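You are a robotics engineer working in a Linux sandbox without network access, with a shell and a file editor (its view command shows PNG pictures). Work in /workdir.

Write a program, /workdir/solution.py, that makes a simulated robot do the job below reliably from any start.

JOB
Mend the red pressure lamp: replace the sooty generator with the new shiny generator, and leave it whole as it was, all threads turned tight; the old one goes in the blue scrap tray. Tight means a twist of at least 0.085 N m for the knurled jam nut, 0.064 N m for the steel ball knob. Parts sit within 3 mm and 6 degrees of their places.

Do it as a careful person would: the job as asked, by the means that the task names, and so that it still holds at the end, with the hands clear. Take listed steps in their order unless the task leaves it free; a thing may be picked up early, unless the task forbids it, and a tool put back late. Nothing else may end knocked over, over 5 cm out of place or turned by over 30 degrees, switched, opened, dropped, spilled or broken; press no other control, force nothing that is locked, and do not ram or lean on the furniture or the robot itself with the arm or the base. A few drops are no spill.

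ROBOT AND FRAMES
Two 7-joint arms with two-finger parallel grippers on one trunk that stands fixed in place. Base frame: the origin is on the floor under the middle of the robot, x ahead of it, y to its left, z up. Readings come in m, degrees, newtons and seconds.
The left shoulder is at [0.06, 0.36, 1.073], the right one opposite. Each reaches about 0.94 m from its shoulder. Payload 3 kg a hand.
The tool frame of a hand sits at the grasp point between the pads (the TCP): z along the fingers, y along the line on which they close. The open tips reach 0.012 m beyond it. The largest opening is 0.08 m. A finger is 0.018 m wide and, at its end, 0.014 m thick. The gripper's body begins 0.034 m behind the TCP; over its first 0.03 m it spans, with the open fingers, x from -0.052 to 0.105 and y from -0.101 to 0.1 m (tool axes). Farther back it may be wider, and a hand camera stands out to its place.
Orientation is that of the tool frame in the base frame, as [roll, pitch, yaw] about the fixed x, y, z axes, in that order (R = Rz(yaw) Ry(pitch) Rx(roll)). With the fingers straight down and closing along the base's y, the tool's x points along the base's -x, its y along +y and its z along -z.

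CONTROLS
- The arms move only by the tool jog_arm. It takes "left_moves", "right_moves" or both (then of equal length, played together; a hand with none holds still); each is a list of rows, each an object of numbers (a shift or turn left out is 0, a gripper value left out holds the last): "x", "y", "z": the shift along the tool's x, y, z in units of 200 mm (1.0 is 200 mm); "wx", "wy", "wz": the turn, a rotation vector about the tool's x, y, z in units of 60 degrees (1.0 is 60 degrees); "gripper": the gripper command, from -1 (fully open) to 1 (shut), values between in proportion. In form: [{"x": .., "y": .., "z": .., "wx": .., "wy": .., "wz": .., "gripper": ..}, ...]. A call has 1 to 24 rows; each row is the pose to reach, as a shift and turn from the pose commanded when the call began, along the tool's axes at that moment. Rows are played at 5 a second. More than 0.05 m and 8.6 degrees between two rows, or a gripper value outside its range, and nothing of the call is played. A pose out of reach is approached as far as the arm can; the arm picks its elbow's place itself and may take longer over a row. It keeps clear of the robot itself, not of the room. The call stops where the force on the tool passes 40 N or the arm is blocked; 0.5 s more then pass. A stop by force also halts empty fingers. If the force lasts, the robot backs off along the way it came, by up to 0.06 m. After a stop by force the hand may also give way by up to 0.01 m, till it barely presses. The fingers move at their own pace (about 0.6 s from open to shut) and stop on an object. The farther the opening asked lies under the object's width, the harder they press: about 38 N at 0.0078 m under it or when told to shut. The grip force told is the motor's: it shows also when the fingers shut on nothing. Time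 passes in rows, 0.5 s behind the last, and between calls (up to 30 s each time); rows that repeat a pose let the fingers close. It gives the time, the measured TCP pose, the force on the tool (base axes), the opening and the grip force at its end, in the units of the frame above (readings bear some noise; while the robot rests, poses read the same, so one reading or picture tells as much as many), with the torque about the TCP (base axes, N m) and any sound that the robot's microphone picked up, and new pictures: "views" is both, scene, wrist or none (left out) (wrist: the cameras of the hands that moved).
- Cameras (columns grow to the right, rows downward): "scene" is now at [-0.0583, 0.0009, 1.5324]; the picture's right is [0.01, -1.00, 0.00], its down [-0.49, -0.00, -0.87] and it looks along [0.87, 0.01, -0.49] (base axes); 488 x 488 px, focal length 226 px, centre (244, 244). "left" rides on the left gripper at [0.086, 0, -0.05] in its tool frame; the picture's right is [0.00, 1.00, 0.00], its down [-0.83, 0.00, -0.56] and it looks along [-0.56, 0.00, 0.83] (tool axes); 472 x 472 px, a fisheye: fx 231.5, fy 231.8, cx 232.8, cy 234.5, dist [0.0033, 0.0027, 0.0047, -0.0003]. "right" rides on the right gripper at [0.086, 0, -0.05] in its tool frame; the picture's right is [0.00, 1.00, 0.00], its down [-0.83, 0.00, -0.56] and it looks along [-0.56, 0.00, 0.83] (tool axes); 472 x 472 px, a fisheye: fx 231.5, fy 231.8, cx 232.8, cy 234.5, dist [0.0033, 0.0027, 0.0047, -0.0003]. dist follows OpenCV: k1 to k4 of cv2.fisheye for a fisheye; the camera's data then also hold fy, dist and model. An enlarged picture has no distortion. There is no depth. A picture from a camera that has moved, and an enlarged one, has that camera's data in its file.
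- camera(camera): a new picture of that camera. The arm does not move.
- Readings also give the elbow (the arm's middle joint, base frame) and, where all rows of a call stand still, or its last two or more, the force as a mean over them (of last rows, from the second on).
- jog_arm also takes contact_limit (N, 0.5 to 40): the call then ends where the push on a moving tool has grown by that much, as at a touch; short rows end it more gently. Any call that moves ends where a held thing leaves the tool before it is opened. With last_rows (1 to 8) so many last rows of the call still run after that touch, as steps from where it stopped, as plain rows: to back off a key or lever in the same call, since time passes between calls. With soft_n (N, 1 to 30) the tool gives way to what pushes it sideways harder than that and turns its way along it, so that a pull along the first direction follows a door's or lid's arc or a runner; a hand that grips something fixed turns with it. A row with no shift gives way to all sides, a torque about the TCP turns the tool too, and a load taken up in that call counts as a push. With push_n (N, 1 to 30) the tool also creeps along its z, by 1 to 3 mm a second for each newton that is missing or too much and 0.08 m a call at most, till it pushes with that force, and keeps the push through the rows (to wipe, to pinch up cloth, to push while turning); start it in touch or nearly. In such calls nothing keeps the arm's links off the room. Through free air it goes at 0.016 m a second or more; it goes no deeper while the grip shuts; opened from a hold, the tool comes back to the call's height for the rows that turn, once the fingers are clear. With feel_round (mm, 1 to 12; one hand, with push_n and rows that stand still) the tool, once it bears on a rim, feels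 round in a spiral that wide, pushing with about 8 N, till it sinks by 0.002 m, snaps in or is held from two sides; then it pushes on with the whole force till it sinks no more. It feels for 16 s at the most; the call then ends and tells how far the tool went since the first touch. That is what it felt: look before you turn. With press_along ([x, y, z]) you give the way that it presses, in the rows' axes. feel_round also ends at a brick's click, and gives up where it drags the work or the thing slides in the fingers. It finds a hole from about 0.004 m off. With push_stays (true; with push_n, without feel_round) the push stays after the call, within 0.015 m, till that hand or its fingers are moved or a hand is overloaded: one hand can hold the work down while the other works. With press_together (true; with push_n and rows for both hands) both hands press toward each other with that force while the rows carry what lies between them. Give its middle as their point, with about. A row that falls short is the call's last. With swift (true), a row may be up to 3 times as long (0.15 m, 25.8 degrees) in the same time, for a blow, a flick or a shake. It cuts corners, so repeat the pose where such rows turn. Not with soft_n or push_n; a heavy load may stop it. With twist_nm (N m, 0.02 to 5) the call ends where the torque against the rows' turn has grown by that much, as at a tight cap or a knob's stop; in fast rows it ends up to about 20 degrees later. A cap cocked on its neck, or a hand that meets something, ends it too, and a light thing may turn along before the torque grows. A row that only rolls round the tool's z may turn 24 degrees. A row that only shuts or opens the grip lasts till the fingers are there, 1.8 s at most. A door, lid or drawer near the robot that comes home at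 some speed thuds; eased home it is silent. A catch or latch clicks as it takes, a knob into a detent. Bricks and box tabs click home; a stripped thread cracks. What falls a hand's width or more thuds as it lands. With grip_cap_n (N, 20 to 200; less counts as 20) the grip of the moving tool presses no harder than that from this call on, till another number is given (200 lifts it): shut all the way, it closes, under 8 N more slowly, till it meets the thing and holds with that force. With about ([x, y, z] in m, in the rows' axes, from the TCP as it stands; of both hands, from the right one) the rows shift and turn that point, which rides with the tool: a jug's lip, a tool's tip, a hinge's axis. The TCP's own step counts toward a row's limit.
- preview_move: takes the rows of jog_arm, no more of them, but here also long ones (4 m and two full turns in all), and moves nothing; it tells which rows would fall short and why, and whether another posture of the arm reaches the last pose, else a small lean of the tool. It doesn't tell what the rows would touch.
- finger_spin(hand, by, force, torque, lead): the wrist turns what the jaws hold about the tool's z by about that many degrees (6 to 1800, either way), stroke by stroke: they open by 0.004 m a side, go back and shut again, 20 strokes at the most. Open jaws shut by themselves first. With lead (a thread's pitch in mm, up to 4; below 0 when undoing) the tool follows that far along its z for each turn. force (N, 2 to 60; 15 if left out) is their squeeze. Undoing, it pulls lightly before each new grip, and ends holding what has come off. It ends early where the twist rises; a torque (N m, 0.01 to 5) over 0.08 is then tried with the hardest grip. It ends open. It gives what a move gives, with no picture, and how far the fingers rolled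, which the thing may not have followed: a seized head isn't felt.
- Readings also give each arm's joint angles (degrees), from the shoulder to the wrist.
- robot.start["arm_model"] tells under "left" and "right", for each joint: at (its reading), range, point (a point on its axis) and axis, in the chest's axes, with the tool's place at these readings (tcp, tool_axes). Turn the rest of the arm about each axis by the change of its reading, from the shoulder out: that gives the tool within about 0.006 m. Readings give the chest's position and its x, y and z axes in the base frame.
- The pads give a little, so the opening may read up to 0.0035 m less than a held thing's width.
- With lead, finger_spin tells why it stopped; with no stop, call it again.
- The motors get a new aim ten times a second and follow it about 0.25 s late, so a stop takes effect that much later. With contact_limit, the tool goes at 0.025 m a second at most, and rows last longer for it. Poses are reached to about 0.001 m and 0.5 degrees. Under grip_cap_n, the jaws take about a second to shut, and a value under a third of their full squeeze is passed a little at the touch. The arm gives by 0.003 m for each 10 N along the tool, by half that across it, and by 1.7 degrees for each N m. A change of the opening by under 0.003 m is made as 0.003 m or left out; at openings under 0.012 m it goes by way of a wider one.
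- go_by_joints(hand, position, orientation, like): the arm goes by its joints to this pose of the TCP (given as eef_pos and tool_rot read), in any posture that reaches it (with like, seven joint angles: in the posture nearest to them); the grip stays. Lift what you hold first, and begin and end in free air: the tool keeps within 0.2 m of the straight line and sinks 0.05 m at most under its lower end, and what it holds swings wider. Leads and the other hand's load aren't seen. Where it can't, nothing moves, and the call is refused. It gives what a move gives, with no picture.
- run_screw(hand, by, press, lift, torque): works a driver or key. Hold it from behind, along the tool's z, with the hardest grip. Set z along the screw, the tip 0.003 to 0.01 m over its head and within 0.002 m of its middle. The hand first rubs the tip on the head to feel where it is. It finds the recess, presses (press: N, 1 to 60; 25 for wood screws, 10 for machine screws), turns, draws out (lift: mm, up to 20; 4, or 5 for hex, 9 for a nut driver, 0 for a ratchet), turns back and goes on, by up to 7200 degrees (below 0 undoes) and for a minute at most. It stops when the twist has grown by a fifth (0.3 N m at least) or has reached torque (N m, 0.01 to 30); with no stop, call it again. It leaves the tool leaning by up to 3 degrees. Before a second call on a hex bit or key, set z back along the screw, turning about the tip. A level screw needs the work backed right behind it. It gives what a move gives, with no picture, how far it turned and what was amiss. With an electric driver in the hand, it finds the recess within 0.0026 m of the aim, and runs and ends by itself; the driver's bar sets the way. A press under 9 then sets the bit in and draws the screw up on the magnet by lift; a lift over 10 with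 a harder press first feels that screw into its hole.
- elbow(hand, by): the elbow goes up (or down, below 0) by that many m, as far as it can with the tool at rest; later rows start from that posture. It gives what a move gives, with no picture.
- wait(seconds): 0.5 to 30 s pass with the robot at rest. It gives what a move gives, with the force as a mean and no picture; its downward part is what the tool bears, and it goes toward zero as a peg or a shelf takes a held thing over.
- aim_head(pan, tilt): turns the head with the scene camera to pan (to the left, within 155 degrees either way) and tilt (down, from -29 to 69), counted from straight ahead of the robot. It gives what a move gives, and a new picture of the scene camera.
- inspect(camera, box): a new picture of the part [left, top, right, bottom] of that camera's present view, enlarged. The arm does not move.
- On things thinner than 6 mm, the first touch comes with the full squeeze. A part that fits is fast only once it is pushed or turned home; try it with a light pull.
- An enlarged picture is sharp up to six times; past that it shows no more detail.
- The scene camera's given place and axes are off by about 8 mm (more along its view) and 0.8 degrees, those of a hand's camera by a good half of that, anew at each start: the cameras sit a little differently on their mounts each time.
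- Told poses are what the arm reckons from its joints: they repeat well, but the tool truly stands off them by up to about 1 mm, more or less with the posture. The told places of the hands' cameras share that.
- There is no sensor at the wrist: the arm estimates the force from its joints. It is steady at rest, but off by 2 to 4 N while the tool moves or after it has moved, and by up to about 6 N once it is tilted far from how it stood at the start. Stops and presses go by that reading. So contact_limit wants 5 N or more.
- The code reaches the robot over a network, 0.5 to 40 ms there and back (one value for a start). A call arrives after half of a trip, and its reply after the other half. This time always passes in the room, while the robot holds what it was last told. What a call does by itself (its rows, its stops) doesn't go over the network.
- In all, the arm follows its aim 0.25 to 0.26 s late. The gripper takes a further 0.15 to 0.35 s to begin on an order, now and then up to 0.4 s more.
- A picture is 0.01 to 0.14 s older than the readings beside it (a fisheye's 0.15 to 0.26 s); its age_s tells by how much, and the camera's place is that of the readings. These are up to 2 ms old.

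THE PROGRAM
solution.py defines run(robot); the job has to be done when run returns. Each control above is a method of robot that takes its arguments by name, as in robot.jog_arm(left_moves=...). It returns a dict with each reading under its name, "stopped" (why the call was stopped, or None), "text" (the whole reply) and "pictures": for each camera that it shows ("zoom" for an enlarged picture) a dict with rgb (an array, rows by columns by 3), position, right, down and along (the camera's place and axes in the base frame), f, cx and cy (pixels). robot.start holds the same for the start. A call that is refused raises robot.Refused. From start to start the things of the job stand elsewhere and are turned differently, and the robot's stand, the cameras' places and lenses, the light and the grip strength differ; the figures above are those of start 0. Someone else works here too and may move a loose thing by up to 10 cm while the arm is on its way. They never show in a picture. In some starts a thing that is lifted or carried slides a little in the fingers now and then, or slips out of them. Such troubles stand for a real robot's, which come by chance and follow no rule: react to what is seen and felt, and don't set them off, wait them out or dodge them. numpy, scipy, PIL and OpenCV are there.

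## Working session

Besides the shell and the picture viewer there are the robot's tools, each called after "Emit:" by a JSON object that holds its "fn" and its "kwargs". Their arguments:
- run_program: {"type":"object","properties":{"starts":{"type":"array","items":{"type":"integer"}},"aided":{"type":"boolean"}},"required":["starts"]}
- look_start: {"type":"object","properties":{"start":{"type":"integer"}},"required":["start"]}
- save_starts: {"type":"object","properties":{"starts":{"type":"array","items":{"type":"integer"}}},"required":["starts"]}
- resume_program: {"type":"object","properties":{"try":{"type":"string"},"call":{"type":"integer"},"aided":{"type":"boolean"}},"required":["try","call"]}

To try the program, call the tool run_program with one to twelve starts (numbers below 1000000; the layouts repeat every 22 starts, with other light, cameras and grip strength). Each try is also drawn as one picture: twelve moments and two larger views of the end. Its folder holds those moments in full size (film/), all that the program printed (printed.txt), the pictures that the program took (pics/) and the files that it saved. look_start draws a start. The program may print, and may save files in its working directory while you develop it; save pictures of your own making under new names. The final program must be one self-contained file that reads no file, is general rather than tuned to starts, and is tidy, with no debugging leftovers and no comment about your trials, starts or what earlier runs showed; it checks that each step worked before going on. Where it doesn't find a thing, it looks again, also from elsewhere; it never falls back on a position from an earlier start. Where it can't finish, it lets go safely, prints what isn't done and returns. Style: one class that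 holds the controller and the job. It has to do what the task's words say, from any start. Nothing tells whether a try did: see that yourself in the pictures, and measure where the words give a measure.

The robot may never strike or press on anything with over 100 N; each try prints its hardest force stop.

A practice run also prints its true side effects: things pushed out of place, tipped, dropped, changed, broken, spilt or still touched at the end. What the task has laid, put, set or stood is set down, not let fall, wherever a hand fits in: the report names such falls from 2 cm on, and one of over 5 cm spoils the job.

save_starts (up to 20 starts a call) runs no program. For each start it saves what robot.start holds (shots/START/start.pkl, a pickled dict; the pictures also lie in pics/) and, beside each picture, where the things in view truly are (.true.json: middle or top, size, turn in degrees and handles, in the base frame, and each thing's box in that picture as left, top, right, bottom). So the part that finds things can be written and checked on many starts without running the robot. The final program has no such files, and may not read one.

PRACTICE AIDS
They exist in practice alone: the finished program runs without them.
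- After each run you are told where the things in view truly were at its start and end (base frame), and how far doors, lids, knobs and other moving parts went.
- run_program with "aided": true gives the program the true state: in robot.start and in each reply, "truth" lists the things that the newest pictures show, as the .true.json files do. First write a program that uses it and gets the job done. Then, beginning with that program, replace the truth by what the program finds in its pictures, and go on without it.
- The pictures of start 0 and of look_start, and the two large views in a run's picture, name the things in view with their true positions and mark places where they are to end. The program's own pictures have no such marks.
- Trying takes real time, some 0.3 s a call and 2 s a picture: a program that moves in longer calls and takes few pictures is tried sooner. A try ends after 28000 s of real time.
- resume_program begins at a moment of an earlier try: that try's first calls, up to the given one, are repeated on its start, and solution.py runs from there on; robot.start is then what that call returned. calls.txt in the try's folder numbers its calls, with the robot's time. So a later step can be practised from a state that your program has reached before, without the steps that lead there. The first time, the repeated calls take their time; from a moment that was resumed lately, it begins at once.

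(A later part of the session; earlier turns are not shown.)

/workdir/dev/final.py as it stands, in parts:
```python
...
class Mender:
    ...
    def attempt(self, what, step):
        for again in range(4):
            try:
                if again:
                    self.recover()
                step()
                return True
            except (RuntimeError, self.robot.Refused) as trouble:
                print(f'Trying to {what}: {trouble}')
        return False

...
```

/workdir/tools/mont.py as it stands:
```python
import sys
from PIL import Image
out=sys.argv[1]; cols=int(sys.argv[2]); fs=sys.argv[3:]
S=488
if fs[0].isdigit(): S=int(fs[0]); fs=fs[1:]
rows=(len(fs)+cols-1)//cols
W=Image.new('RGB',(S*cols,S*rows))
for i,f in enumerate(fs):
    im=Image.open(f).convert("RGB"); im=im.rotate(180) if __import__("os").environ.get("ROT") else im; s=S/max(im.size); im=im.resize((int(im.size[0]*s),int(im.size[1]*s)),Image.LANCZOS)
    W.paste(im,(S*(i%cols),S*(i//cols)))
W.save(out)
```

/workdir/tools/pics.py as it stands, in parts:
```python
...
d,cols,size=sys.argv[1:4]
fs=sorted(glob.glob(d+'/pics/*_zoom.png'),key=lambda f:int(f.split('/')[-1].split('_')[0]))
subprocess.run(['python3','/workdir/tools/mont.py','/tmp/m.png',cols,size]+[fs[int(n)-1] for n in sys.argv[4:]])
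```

```bash
cd /workdir; for s in 49 54 63; do echo == $s; ls runs/058_start$s runs/058_start$s/film; done; cat runs/058_start49/calls.txt | sed -n 25,75p | awk '{printf "%s %s %s; ", $1,$2,$4}'; ls runs/058_start49/pics/*.png | sed 's/.*\///;s/_zoom.png//' | head -40 | tr '\n' ' '; cat tools/pics.py
```

```text
== 49
runs/058_start49:
calls.txt
film
film.png
pics
printed.txt
solution.py

runs/058_start49/film:
00_0s.png
01_16s.png
02_21s.png
03_34s.png
04_43s.png
05_197s.png
06_228s.png
07_254s.png
08_267s.png
09_296s.png
10_312s.png
11_330s.png
== 54
runs/058_start54:
calls.txt
film
film.png
pics
printed.txt
solution.py

runs/058_start54/film:
00_0s.png
01_22s.png
02_34s.png
03_175s.png
04_271s.png
05_327s.png
06_365s.png
07_430s.png
08_505s.png
09_592s.png
10_659s.png
11_750s.png
== 63
runs/058_start63:
calls.txt
film
film.png
pics
printed.txt
solution.py

runs/058_start63/film:
00_0s.png
01_28s.png
02_45s.png
03_258s.png
04_311s.png
05_383s.png
06_452s.png
07_557s.png
08_652s.png
09_804s.png
10_942s.png
11_1120s.png
25 31.2 inspect; 26 33.7 jog_arm; 27 34.7 wait; 28 34.8 inspect; 29 36.8 jog_arm; 30 37.8 wait; 31 37.9 inspect; 32 42.8 jog_arm; 33 43.5 jog_arm; 34 44.6 wait; 35 44.6 inspect; 36 45.4 jog_arm; 37 46.9 jog_arm; 38 47.7 jog_arm; 39 122.7 finger_spin; 40 196.8 finger_spin; 41 228.0 finger_spin; 42 228.8 jog_arm; 43 230.3 jog_arm; 44 231.4 jog_arm; 45 232.2 jog_arm; 46 233.2 wait; 47 233.2 inspect; 48 237.2 jog_arm; 49 239.2 wait; 50 240.4 jog_arm; 51 241.4 wait; 52 241.4 inspect; 53 242.2 jog_arm; 54 245.8 jog_arm; 55 246.5 jog_arm; 56 247.5 wait; 57 247.6 inspect; 58 247.7 inspect; 59 248.1 inspect; 60 248.2 inspect; 61 248.3 inspect; 62 248.4 inspect; 63 248.7 inspect; 64 248.8 inspect; 65 249.0 inspect; 66 249.1 inspect; 67 249.5 inspect; 68 249.6 inspect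; 69 249.7 inspect; 70 251.8 jog_arm; 71 252.6 jog_arm; 72 253.6 wait; 73 253.6 inspect; 74 253.7 inspect; 75 254.1 inspect; 000_left.png 000_right.png 000_scene.png 004 005 006 007 011 015 018 022 026 029 033 036 041 056 062 067 068 069 070 071 072 073 074 075 076 077 078 079 084 085 086 087 088 089 090 091 092 # pics.py run_folder cols size n n n  (ordinals of zoom pictures, as in log.txt)
import sys,subprocess,glob
d,cols,size=sys.argv[1:4]
fs=sorted(glob.glob(d+'/pics/*_zoom.png'),key=lambda f:int(f.split('/')[-1].split('_')[0]))
subprocess.run(['python3','/workdir/tools/mont.py','/tmp/m.png',cols,size]+[fs[int(n)-1] for n in sys.argv[4:]])
```

View /workdir/runs/058_start63/film.png

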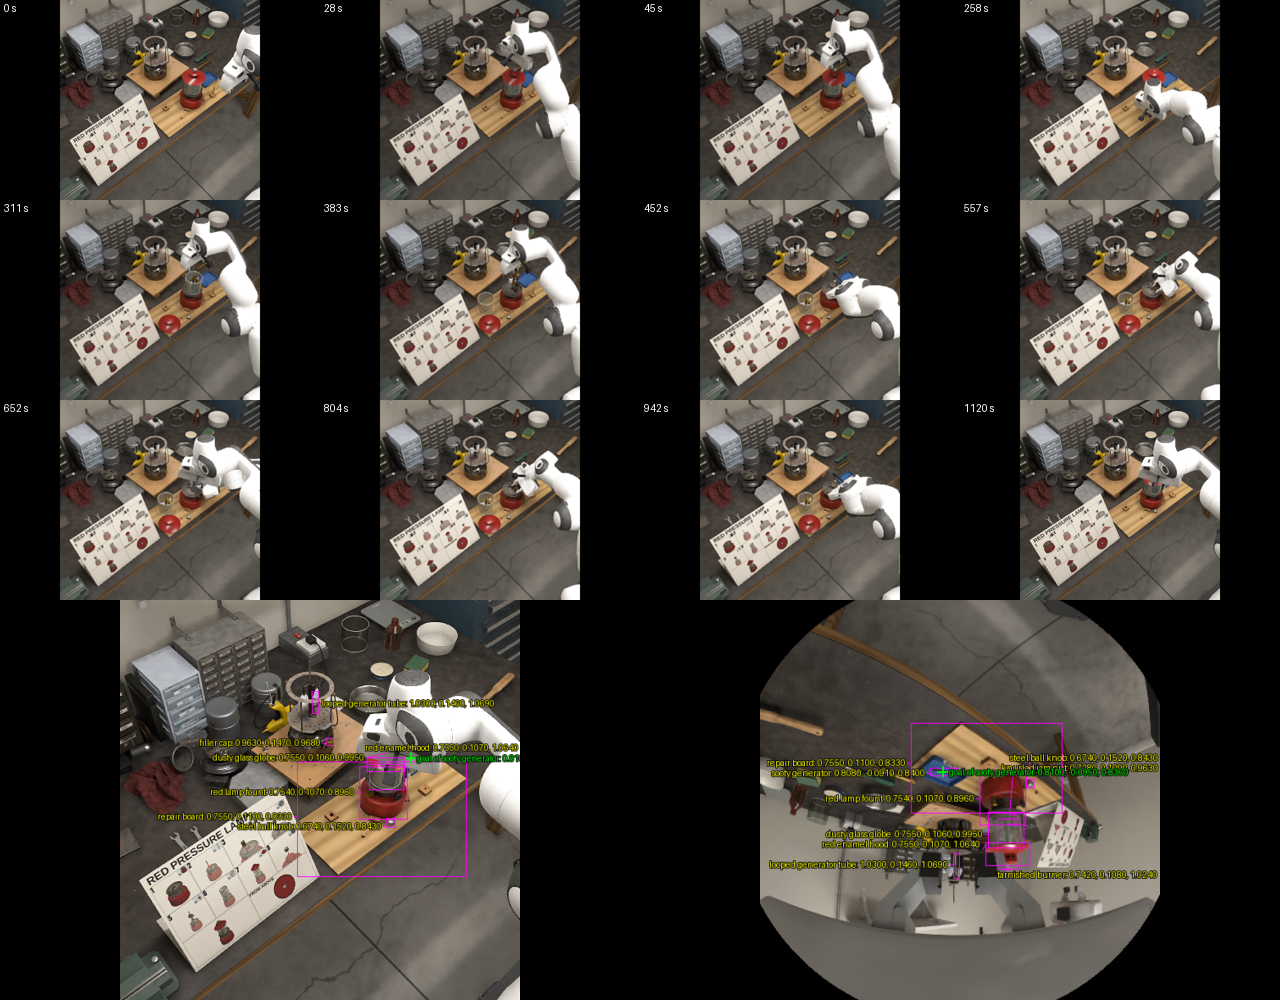

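```bash
cd /workdir; tail -22 runs/058_start63/calls.txt | awk '{printf "%s %s %s; ", $1,$2,$4}'; echo; ls runs/058_start63/pics/*.png | sed 's/.*\///;s/_zoom.png//' | tail -22 | tr '\n' ' '; echo; sed -n '345,404p' runs/058_start54/calls.txt | awk '{printf "%s %s %s; ", $1,$2,$4}'; echo; ls runs/058_start54/pics/*.png | sed 's/.*\///;s/_zoom.png//' | tail -32 | tr '\n' ' '; python3 tools/mont.py /tmp/m.png 4 380 runs/058_start49/pics/0{41,56,62,67}_zoom.png runs/058_start49/film/0{6_228,7_254}s.png runs/058_start54/film/{10_659,11_750}s.png
```

```text
607 1108.0 jog_arm; 608 1110.7 jog_arm; 609 1111.4 jog_arm; 610 1112.4 wait; 611 1112.5 inspect; 612 1112.5 inspect; 613 1113.0 inspect; 614 1113.2 inspect; 615 1113.3 inspect; 616 1113.5 inspect; 617 1114.0 inspect; 618 1114.1 inspect; 619 1114.2 inspect; 620 1114.4 inspect; 621 1115.0 inspect; 622 1115.1 inspect; 623 1115.2 inspect; 624 1115.5 inspect; 625 1115.7 inspect; 626 1116.5 jog_arm; 627 1119.5 jog_arm; 628 1120.2 jog_arm; 
604 609 617 621 628 635 644 649 650 651 652 653 654 655 656 657 658 659 660 661 662 663 
345 697.3 inspect; 346 697.4 inspect; 347 697.5 inspect; 348 698.0 inspect; 349 698.1 inspect; 350 698.2 inspect; 351 698.3 inspect; 352 698.4 inspect; 353 699.5 jog_arm; 354 702.5 jog_arm; 355 703.2 jog_arm; 356 705.7 jog_arm; 357 706.8 jog_arm; 358 708.8 wait; 359 710.3 jog_arm; 360 711.4 jog_arm; 361 712.3 jog_arm; 362 714.2 jog_arm; 363 714.9 jog_arm; 364 715.6 jog_arm; 365 718.8 jog_arm; 366 719.8 wait; 367 719.8 inspect; 368 721.3 jog_arm; 369 722.6 jog_arm; 370 723.3 jog_arm; 371 725.5 jog_arm; 372 726.5 wait; 373 726.6 inspect; 374 729.8 jog_arm; 375 730.5 jog_arm; 376 731.5 wait; 377 731.6 inspect; 378 731.6 inspect; 379 732.1 inspect; 380 732.2 inspect; 381 732.3 inspect; 382 732.5 inspect; 383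 732.7 inspect; 384 732.8 inspect; 385 732.9 inspect; 386 733.0 inspect; 387 733.3 inspect; 388 733.4 inspect; 389 733.4 inspect; 390 733.5 inspect; 391 733.7 inspect; 392 733.8 inspect; 393 733.9 inspect; 394 734.9 jog_arm; 395 737.8 jog_arm; 396 738.5 jog_arm; 397 740.8 jog_arm; 398 742.0 jog_arm; 399 744.0 wait; 400 744.7 jog_arm; 401 745.8 jog_arm; 402 747.1 jog_arm; 403 748.8 jog_arm; 404 749.5 jog_arm; 
364 365 370 371 372 373 374 375 376 377 378 379 380 395 401 406 407 408 409 410 411 412 413 414 415 416 417 418 419 420 421 422 
```

View /tmp/m.png

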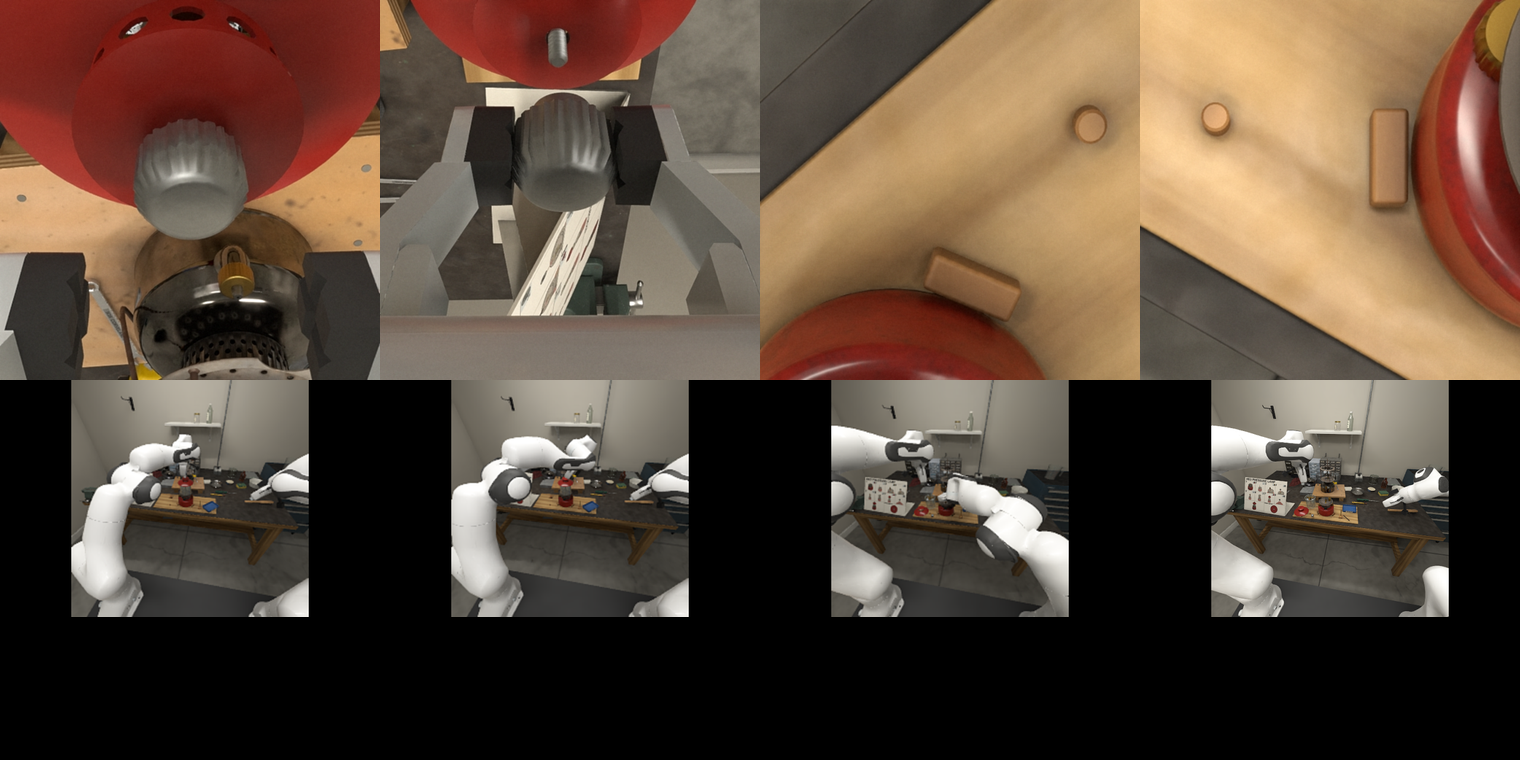

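```bash
cd /workdir; for d in runs/0[3-5]*; do n=$(wc -l < $d/calls.txt); f=$(head -1 $d/calls.txt | cut -d' ' -f1); t=$(grep -v "^ \|^calls\|mended" $d/printed.txt | sed 's/Trying to //' | cut -c1-75 | uniq | head -4 | tr '\n' '|'); [ -n "$t" ] && echo "${d#runs/} $n $(grep -c mended $d/printed.txt) $t"; done | cut -c1-260; ls runs | wc -l; grep -n "fallen" dev/final_v*.py | cut -d: -f1 | uniq -c
```

```text
030_start2 536 0 2 grip t 894.9 [0.7268 0.1088 0.9705] err [0.3 0.1 0.5] [ 0.2  0.2 -0. ] F |3 press t 895.6 [0.7268 0.1088 0.9705] err [0.3 0.1 3.5] [0.2 0.1 0. ] F [-|5 turn 0 yaw 19.9 t 900.0 [0.7269 0.1089 0.9703] err [0. 0. 0.] [0. 0. 0.] |7 turn 1 yaw 14
031_start2 586 0 4  t 911.3 [0.7792 0.0996 1.0799] err [-0.8 -0.6 -0.1] [-0.1  0.   0.1] F [|8  t 914.2 [0.7797 0.1004 0.9676] err [-0.3  0.2 -0.1] [-0.1  0.   0. ] F [|9  t 915.5 [0.7797 0.1003 0.9675] err [-0.3  0.1 -0.2] [-0.1  0.   0. ] F [|12  t 917.7 [0.
032_start2 597 0 0  t 944.5 [0.755  0.1063 1.0774] err [0. 0. 0.] [0. 0. 0.] F [0.8, -0.5, 1|1 15 t 947.0 [0.7556 0.1061 1.0774] err [ 0.6 -0.2  0. ] [-0.  -0.1  0. ] F|left joints allow a turn about the tool's z of: [230.0, -120.0]|3 20 t 949.5 [0.7555 0.1064
033_start2 623 0 1  t 959.0 [0.7562 0.1056 1.1409] err [  0.9  -0.7 -19.1] [0.2 1.  0. ] F [|2  t 961.1 [0.7877 0.3109 1.1423] err [  1.4  -1.2 -17.7] [ 0.1  1.  -0.3] |3  t 962.7 [0.7835 0.3123 0.942 ] err [ -2.8   0.2 -18. ] [ 0.2  0.9 -0.4] |7  t 964.6 [0.7
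034_start2 602 0 {'stopped': None, 'text': 'taken', 'time_s': 957.9, 'left_eef_pos': [0.7555|0  t 957.9 [0.7555 0.1064 1.076 ] err [0. 0. 0.] [0. 0. 0.] F [0.2, 2.5, 1.|1  t 959.4 [0.7555 0.1063 1.076 ] err [ 0.  -0.1  0. ] [0. 0. 0.] F [0.3, 2|2  t 960.3 [0.7
035_start2 652 0 1  t 984.0 [0.7885 0.1419 1.0331] err [0.3 1.8 0.8] [-0.1  0.1 -0.1] F [1.4|2  t 985.9 [0.7882 0.1418 1.0729] err [-0.3 -0.1 -0.2] [0. 0. 0.] F [-0.8, |4  t 987.4 [0.7883 0.1414 1.1632] err [ 0.1 -0.4  0.3] [-0.1  0.1 -0.1] F [|5  t 989.7 [0.7
036_start2 692 0 1  t 1009.9 [0.7564 0.1064 1.0826] err [0. 0. 0.] [0. 0. 0.] F [1.9, -2.1, |2  t 1011.6 [0.7564 0.1064 1.143 ] err [0.  0.  0.4] [0. 0. 0.] F [0.1, -0.|4  t 1013.7 [0.741  0.2406 1.1496] err [ 0.   0.6 -0.4] [-0.1  0.2 -0.3] F |5  t 1025.0 [0.
037_start16 548 0 1 home t 1.9 [0.5004, -0.2992, 1.1498] F [-0.2, 0.3, 0.1] op 0.08 0.2 q [24|12 spin -800.0 t 76.7 [0.7552, 0.0597, 1.1088] F [-0.1, -0.9, 1.0] op 0.038|13 spin -720.0 t 140.2 [0.7554, 0.0593, 1.1108] F [-0.4, -1.0, 0.2] op 0.03|14 spin -720.0
037_start7 547 0 1 home t 1.9 [0.4997, -0.3002, 1.1499] F [-0.7, -0.2, -1.4] op 0.0799 0.0 q|12 spin -790.0 t 72.3 [0.655, 0.0096, 1.1084] F [0.6, -0.9, -2.2] op 0.0386|13 spin -900.0 t 147.2 [0.6553, 0.0106, 1.112] F [-0.1, -1.7, -2.0] op 0.03|14 spin -540.0 
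038_start2 545 0 5 turned -49.7 M [0.15, -0.04, 0.11] t 900.7 [0.7275, 0.1087, 0.9699] F [2.|7 turned -1.0 M [0.11, -0.05, 0.09] t 902.3 [0.7275, 0.1087, 0.9698] F [2.4|9 turned -0.5 M [0.11, 0.11, 0.14] t 903.9 [0.7276, 0.1088, 0.9698] F [3.2,|11 open t 904.8
039_start0 584 0 1 home t 1.9 [0.5002, -0.2998, 1.1504] F [0.4, 1.5, 0.3] op 0.0801 0.0 q [2|48 spin -800.0 t 106.7 [0.7547, 0.16, 1.1087] F [-1.5, 3.2, -0.1] op 0.0385|49 spin -730.0 t 168.8 [0.7548, 0.1602, 1.1106] F [-0.5, 0.7, -1.0] op 0.03|50 spin -720.0 
039_start1 561 0 1 home t 1.9 [0.4998, -0.2997, 1.15] F [0.2, -1.4, 0.9] op 0.0801 0.1 q [26|48 spin -810.0 t 106.7 [0.755, 0.2108, 1.109] F [-1.2, 0.4, -0.5] op 0.0386|49 spin -900.0 t 182.5 [0.755, 0.2105, 1.1128] F [-1.5, 1.8, 0.9] op 0.0386|50 spin -540.0 
039_start10 570 0 1 home t 1.9 [0.4996, -0.2995, 1.1492] F [1.7, -0.7, 0.6] op 0.0799 0.1 q [|48 spin -800.0 t 105.8 [0.7048, 0.1588, 1.1091] F [-0.7, 2.3, 0.0] op 0.038|49 spin -720.0 t 168.8 [0.7046, 0.1589, 1.1111] F [-1.1, 2.7, 0.0] op 0.038|50 spin -720.0
039_start11 582 0 1 home t 1.9 [0.4999, -0.2987, 1.1498] F [1.2, 1.4, 0.8] op 0.0802 0.1 q [2|48 spin -800.0 t 104.7 [0.7549, 0.1604, 1.1084] F [0.3, -0.6, 0.2] op 0.038|49 spin -910.0 t 180.2 [0.7552, 0.1605, 1.1106] F [0.8, -1.1, 0.7] op 0.038|50 spin -540.0
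039_start12 582 0 1 home t 1.9 [0.4994, -0.2992, 1.1501] F [1.6, -1.7, 1.5] op 0.0801 0.0 q [|48 spin -800.0 t 106.0 [0.7548, 0.1594, 1.1087] F [-1.6, -0.5, 0.2] op 0.03|49 spin -910.0 t 181.1 [0.7546, 0.1592, 1.1109] F [0.6, 1.1, -1.1] op 0.038|50 spin -540.0
039_start14 582 0 1 home t 1.9 [0.4995, -0.2992, 1.1504] F [-1.5, -0.3, -0.5] op 0.08 0.1 q [|48 spin -791.0 t 114.4 [0.7051, 0.0599, 1.1093] F [1.2, 0.1, 0.0] op 0.0386|49 spin -910.0 t 190.6 [0.7051, 0.0601, 1.1127] F [1.1, -2.6, 0.0] op 0.038|50 spin -540.0
039_start3 582 0 1 home t 1.9 [0.5, -0.2998, 1.1501] F [0.6, -1.2, 0.0] op 0.0799 0.1 q [15,|48 spin -790.0 t 105.5 [0.7052, 0.0103, 1.1094] F [1.7, -0.4, -2.0] op 0.03|49 spin -900.0 t 181.0 [0.7052, 0.0092, 1.1119] F [1.2, 1.5, -0.6] op 0.038|50 spin -540.0 
039_start4 582 0 1 home t 2.1 [0.5003, -0.2997, 1.1496] F [-0.5, 1.0, 1.4] op 0.08 0.1 q [28|48 spin -790.0 t 105.1 [0.6549, 0.1098, 1.1102] F [0.6, 0.5, 0.2] op 0.0385|49 spin -720.0 t 168.1 [0.6549, 0.1099, 1.1119] F [0.3, 1.9, -0.8] op 0.038|50 spin -730.0 
039_start5 582 0 1 home t 2.5 [0.4997, -0.3004, 1.1498] F [0.1, 0.3, 0.1] op 0.0801 0.0 q [3|48 spin -800.0 t 107.2 [0.7551, 0.1598, 1.1081] F [1.0, 1.7, -0.3] op 0.038|49 spin -730.0 t 169.5 [0.755, 0.1601, 1.1102] F [0.1, 1.0, -0.4] op 0.0384|50 spin -720.0 
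039_start6 350 0 1 home t 2.1 [0.5, -0.301, 1.1505] F [-0.9, -0.8, 0.9] op 0.08 0.1 q [21, -|48 spin -790.0 t 103.8 [0.655, 0.0599, 1.1092] F [-0.5, -0.7, 0.8] op 0.038|49 spin -900.0 t 178.7 [0.6546, 0.0597, 1.1117] F [-0.7, -0.4, 1.8] op 0.03|50 spin -540.0 
039_start8 583 0 1 home t 1.9 [0.4995, -0.2997, 1.1504] F [1.5, -0.3, 0.2] op 0.0799 0.0 q [|48 spin -790.0 t 107.9 [0.6547, 0.0091, 1.1091] F [1.1, -0.3, 0.7] op 0.038|49 spin -720.0 t 170.2 [0.6547, 0.0087, 1.1102] F [0.1, -0.6, 1.1] op 0.037|50 spin -900.0 
039_start9 582 0 1 home t 2.1 [0.5001, -0.2996, 1.1495] F [-2.2, -2.7, 0.7] op 0.08 0.1 q [2|48 spin -800.0 t 105.8 [0.7551, 0.1596, 1.1096] F [0.0, -0.3, -0.2] op 0.03|49 spin -730.0 t 168.6 [0.755, 0.1603, 1.1115] F [0.4, -0.9, -0.4] op 0.038|50 spin -720.0 
040_start6 13 0 start t 0.0 [0.434, -0.2168, 1.3486] [-180.0, 0.0, -180.0] q [9, -23, 9, 10|start t 0.0 [0.5469, 0.2262, 1.3401] [-180.0, 0.0, -180.0] q [6, -5, 9, 84,|moved t 2.1 [0.4501, -0.3307, 1.2803] [-179.7, 30.1, -139.6] q [18, -46, -1|gbj t 3.0 [0.450
041_start0 40 0 find the lamp: the red lamp is nowhere to be seen|Not done: find the lamp, take off the knob, take off the hood, see how the |
041_start1 40 0 find the lamp: the red lamp is nowhere to be seen|Not done: find the lamp, take off the knob, take off the hood, see how the |
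041_start13 664 1 find the lamp: the red lamp is nowhere to be seen|
041_start15 36 0 find the lamp: the red lamp is nowhere to be seen|find the lamp: stopped in row 9 (left hand): the force on the tool passed i|find the lamp: the red lamp is nowhere to be seen|Not done: find the lamp, take off the knob, take off the hood, see 
041_start18 488 0 tighten the jam nut: the nut slipped out of the fingers|tighten the jam nut: the nut is nowhere to be seen|Not done: tighten the jam nut, fit the cup, fit the burner, fit the globe, |
041_start5 32 0 find the lamp: the red lamp is nowhere to be seen|find the lamp: stopped in row 9 (left hand): the force on the tool passed i|find the lamp: the red lamp is nowhere to be seen|Not done: find the lamp, take off the knob, take off the hood, see h
043_start0 126 0 practice drop ('take off the knob', 0.28, 0)|take off the knob: the knob slipped out of the fingers|take off the knob: stopped in row 11 (left hand): the force on the tool pas|take off the knob: the knob slipped out of the fingers|
043_start1 91 0 practice drop ('take off the knob', 0.28, 0.09)|take off the knob: the knob slipped out of the fingers|take off the knob: the hand has no room round the knob|Not done: take off the knob, take off the hood, see how the lamp is turned,|
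043_start11 340 0 practice drop ('unscrew the jam nut', 0.21, 0.02)|unscrew the jam nut: the nut slipped out of the fingers|unscrew the jam nut: the hand has no room round the nut|Not done: unscrew the jam nut, scrap the sooty generator, fit the new gener|
043_start12 367 0 practice drop ('tighten the jam nut', 0.17, 0)|take off the globe: the globe slipped out of the fingers|take off the globe: the globe does not go into its place|Not done: take off the globe, pull the burner, take off the cup, unscrew th|
043_start14 682 1 practice drop ('fit the new generator', 0.09, 0)|fit the new generator: the new generator slipped out of the fingers|
043_start15 543 1 practice drop ('fit the new generator', 0.2, 0.05)|
043_start16 367 0 practice drop ('scrap the sooty generator', 0.15, 0.1)|scrap the sooty generator: the old generator slipped out of the fingers|scrap the sooty generator: the hand has no room round the old generator|Not done: scrap the sooty generator, fit th
043_start2 757 0 practice drop ('tighten the knob', 0.1, 0)|tighten the knob: the knob slipped out of the fingers|tighten the knob: the knob is not between the fingers|tighten the knob: the hand has no room round the knob|
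043_start4 721 1 practice drop ('fit the hood', 0.08, 0)|take off the globe: the globe slipped out of the fingers|fit the hood: the hood slipped out of the fingers|tighten the knob: the knob slipped out of the fingers|
043_start5 944 1 practice drop ('take off the hood', 0.25, 0)|take off the hood: the hood slipped out of the fingers|tighten the jam nut: the nut does not tighten|
043_start8 191 0 practice drop ('take off the cup', 0.21, 0)|take off the cup: the cup slipped out of the fingers|take off the cup: the hand has no room round the cup|Not done: take off the cup, unscrew the jam nut, scrap the sooty generator,|
043_start9 677 1 practice drop ('fit the cup', 0.19, 0)|fit the cup: the cup slipped out of the fingers|
045_start33 300 0 take off the globe: the globe slipped out of the fingers|take off the globe: the globe is nowhere to be seen|Not done: take off the globe, pull the burner, take off the cup, unscrew th|
047_start18 396 0 tighten the jam nut: the hand has no room round the nut|Not done: tighten the jam nut, fit the cup, fit the burner, fit the globe, |
048_start18 679 0 tighten the jam nut: the nut does not stay in one place|tighten the jam nut: the nut does not go into its place|Not done: tighten the jam nut, fit the cup, fit the burner, fit the globe, |
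049_start28 758 0 fit the globe: the globe slipped out of the fingers|fit the globe: the globe is not seen standing anywhere|Not done: fit the globe, fit the hood, tighten the knob|
049_start41 740 1 pull the burner: the burner slipped out of the fingers|unscrew the jam nut: the nut slipped out of the fingers|
050_start20 641 1 fit the hood: the hood slipped out of the fingers|
050_start46 833 1 fit the burner: the burner does not go into its place|fit the hood: the hood slipped out of the fingers|
050_start48 707 0 fit the burner: the burner slipped out of the fingers|fit the burner: the burner is not between the fingers|fit the burner: the burner does not stand where it was put|fit the burner: the burner is not seen standing anywhere|
052_start46 536 0 [0.7556, 0.1073, 1.0979] [179.7, 0.4, 175.4] 0.0053|{'name': 'shiny generator', 'centre': [0.727, 0.108, 0.989], 'size': [0.01,|{'name': 'preheater cup', 'centre': [0.727, 0.109, 0.984], 'size': [0.026, |{'name': 'tarnished burner', 'centre':
054_start46 543 0 1000.4 [0.7556 0.1073 1.0979] [1.9, -1.3, 1.4] {'name': 'tarnished burner',|1004.1 [0.7555 0.1072 1.0979] [-0.4, -0.8, 0.0] {'name': 'tarnished burner'|1006.8 [0.7554 0.1073 1.0979] [-1.0, -2.4, 0.1] {'name': 'tarnished burner'|
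056_start48 629 0 Traceback (most recent call last):|KeyError: 'left'||
057_start48 563 0 fit the burner: the burner does not snap home|Traceback (most recent call last):|_pickle.PicklingError: Can't pickle <function <lambda> at 0x7f153da9e520>: |
058_start49 250 0 take off the knob: the knob slipped out of the fingers|take off the knob: the knob is not seen standing anywhere|Not done: take off the knob, take off the hood, see how the lamp is turned,|
058_start54 404 0 scrap the sooty generator: the old generator slipped out of the fingers|scrap the sooty generator: stopped in row 2 (right hand): the force on the |scrap the sooty generator: the right hand falls short of its aim|Not done: scrap the sooty gen
058_start63 628 0 tighten the knob: the knob is not between the fingers|tighten the knob: the hand has no room round the knob|Not done: tighten the knob|
147
     14 dev/final_v2.py
     21 dev/final_v3.py
     21 dev/final_v4.py
     22 dev/final_v5.py
     22 dev/final_v6.py
```

```bash
cd /workdir; sed -n '318,345p' runs/058_start54/calls.txt | awk '{printf "%s %s %s; ", $1,$2,$4}'; echo; sed -n '585,607p' runs/058_start63/calls.txt | awk '{printf "%s %s %s; ", $1,$2,$4}'; ls runs/058_start54/pics/*.png | sed 's/.*\///;s/_zoom.png//' | tail -52 | head -22| tr '\n' ' '; python3 tools/mont.py /tmp/m.png 5 300 $(ls runs/058_start54/pics/*.png | tail -34 | head -15) runs/058_start63/pics/{628,635,644,650,663}_zoom.png
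```

```text
318 682.6 inspect; 319 686.4 jog_arm; 320 687.9 jog_arm; 321 688.9 wait; 322 688.9 inspect; 323 689.0 inspect; 324 689.6 inspect; 325 689.8 inspect; 326 689.9 inspect; 327 690.0 inspect; 328 690.4 inspect; 329 690.5 inspect; 330 690.6 inspect; 331 690.7 inspect; 332 691.1 inspect; 333 691.2 inspect; 334 691.3 inspect; 335 691.4 inspect; 336 691.7 inspect; 337 691.8 inspect; 338 691.9 inspect; 339 694.4 jog_arm; 340 695.5 jog_arm; 341 696.5 wait; 342 696.5 inspect; 343 696.6 inspect; 344 697.2 inspect; 345 697.3 inspect; 
585 1082.0 jog_arm; 586 1083.7 jog_arm; 587 1085.7 jog_arm; 588 1086.8 jog_arm; 589 1088.0 jog_arm; 590 1089.0 wait; 591 1089.0 inspect; 592 1090.0 jog_arm; 593 1092.3 jog_arm; 594 1093.8 jog_arm; 595 1094.7 jog_arm; 596 1096.6 jog_arm; 597 1097.6 wait; 598 1097.6 inspect; 599 1098.5 jog_arm; 600 1100.0 jog_arm; 601 1100.7 jog_arm; 602 1102.6 jog_arm; 603 1103.7 jog_arm; 604 1105.0 jog_arm; 605 1106.0 wait; 606 1106.0 inspect; 607 1108.0 jog_arm; 306 310 317 339 345 349 350 351 352 353 354 355 356 357 358 359 360 361 362 363 364 365 
```

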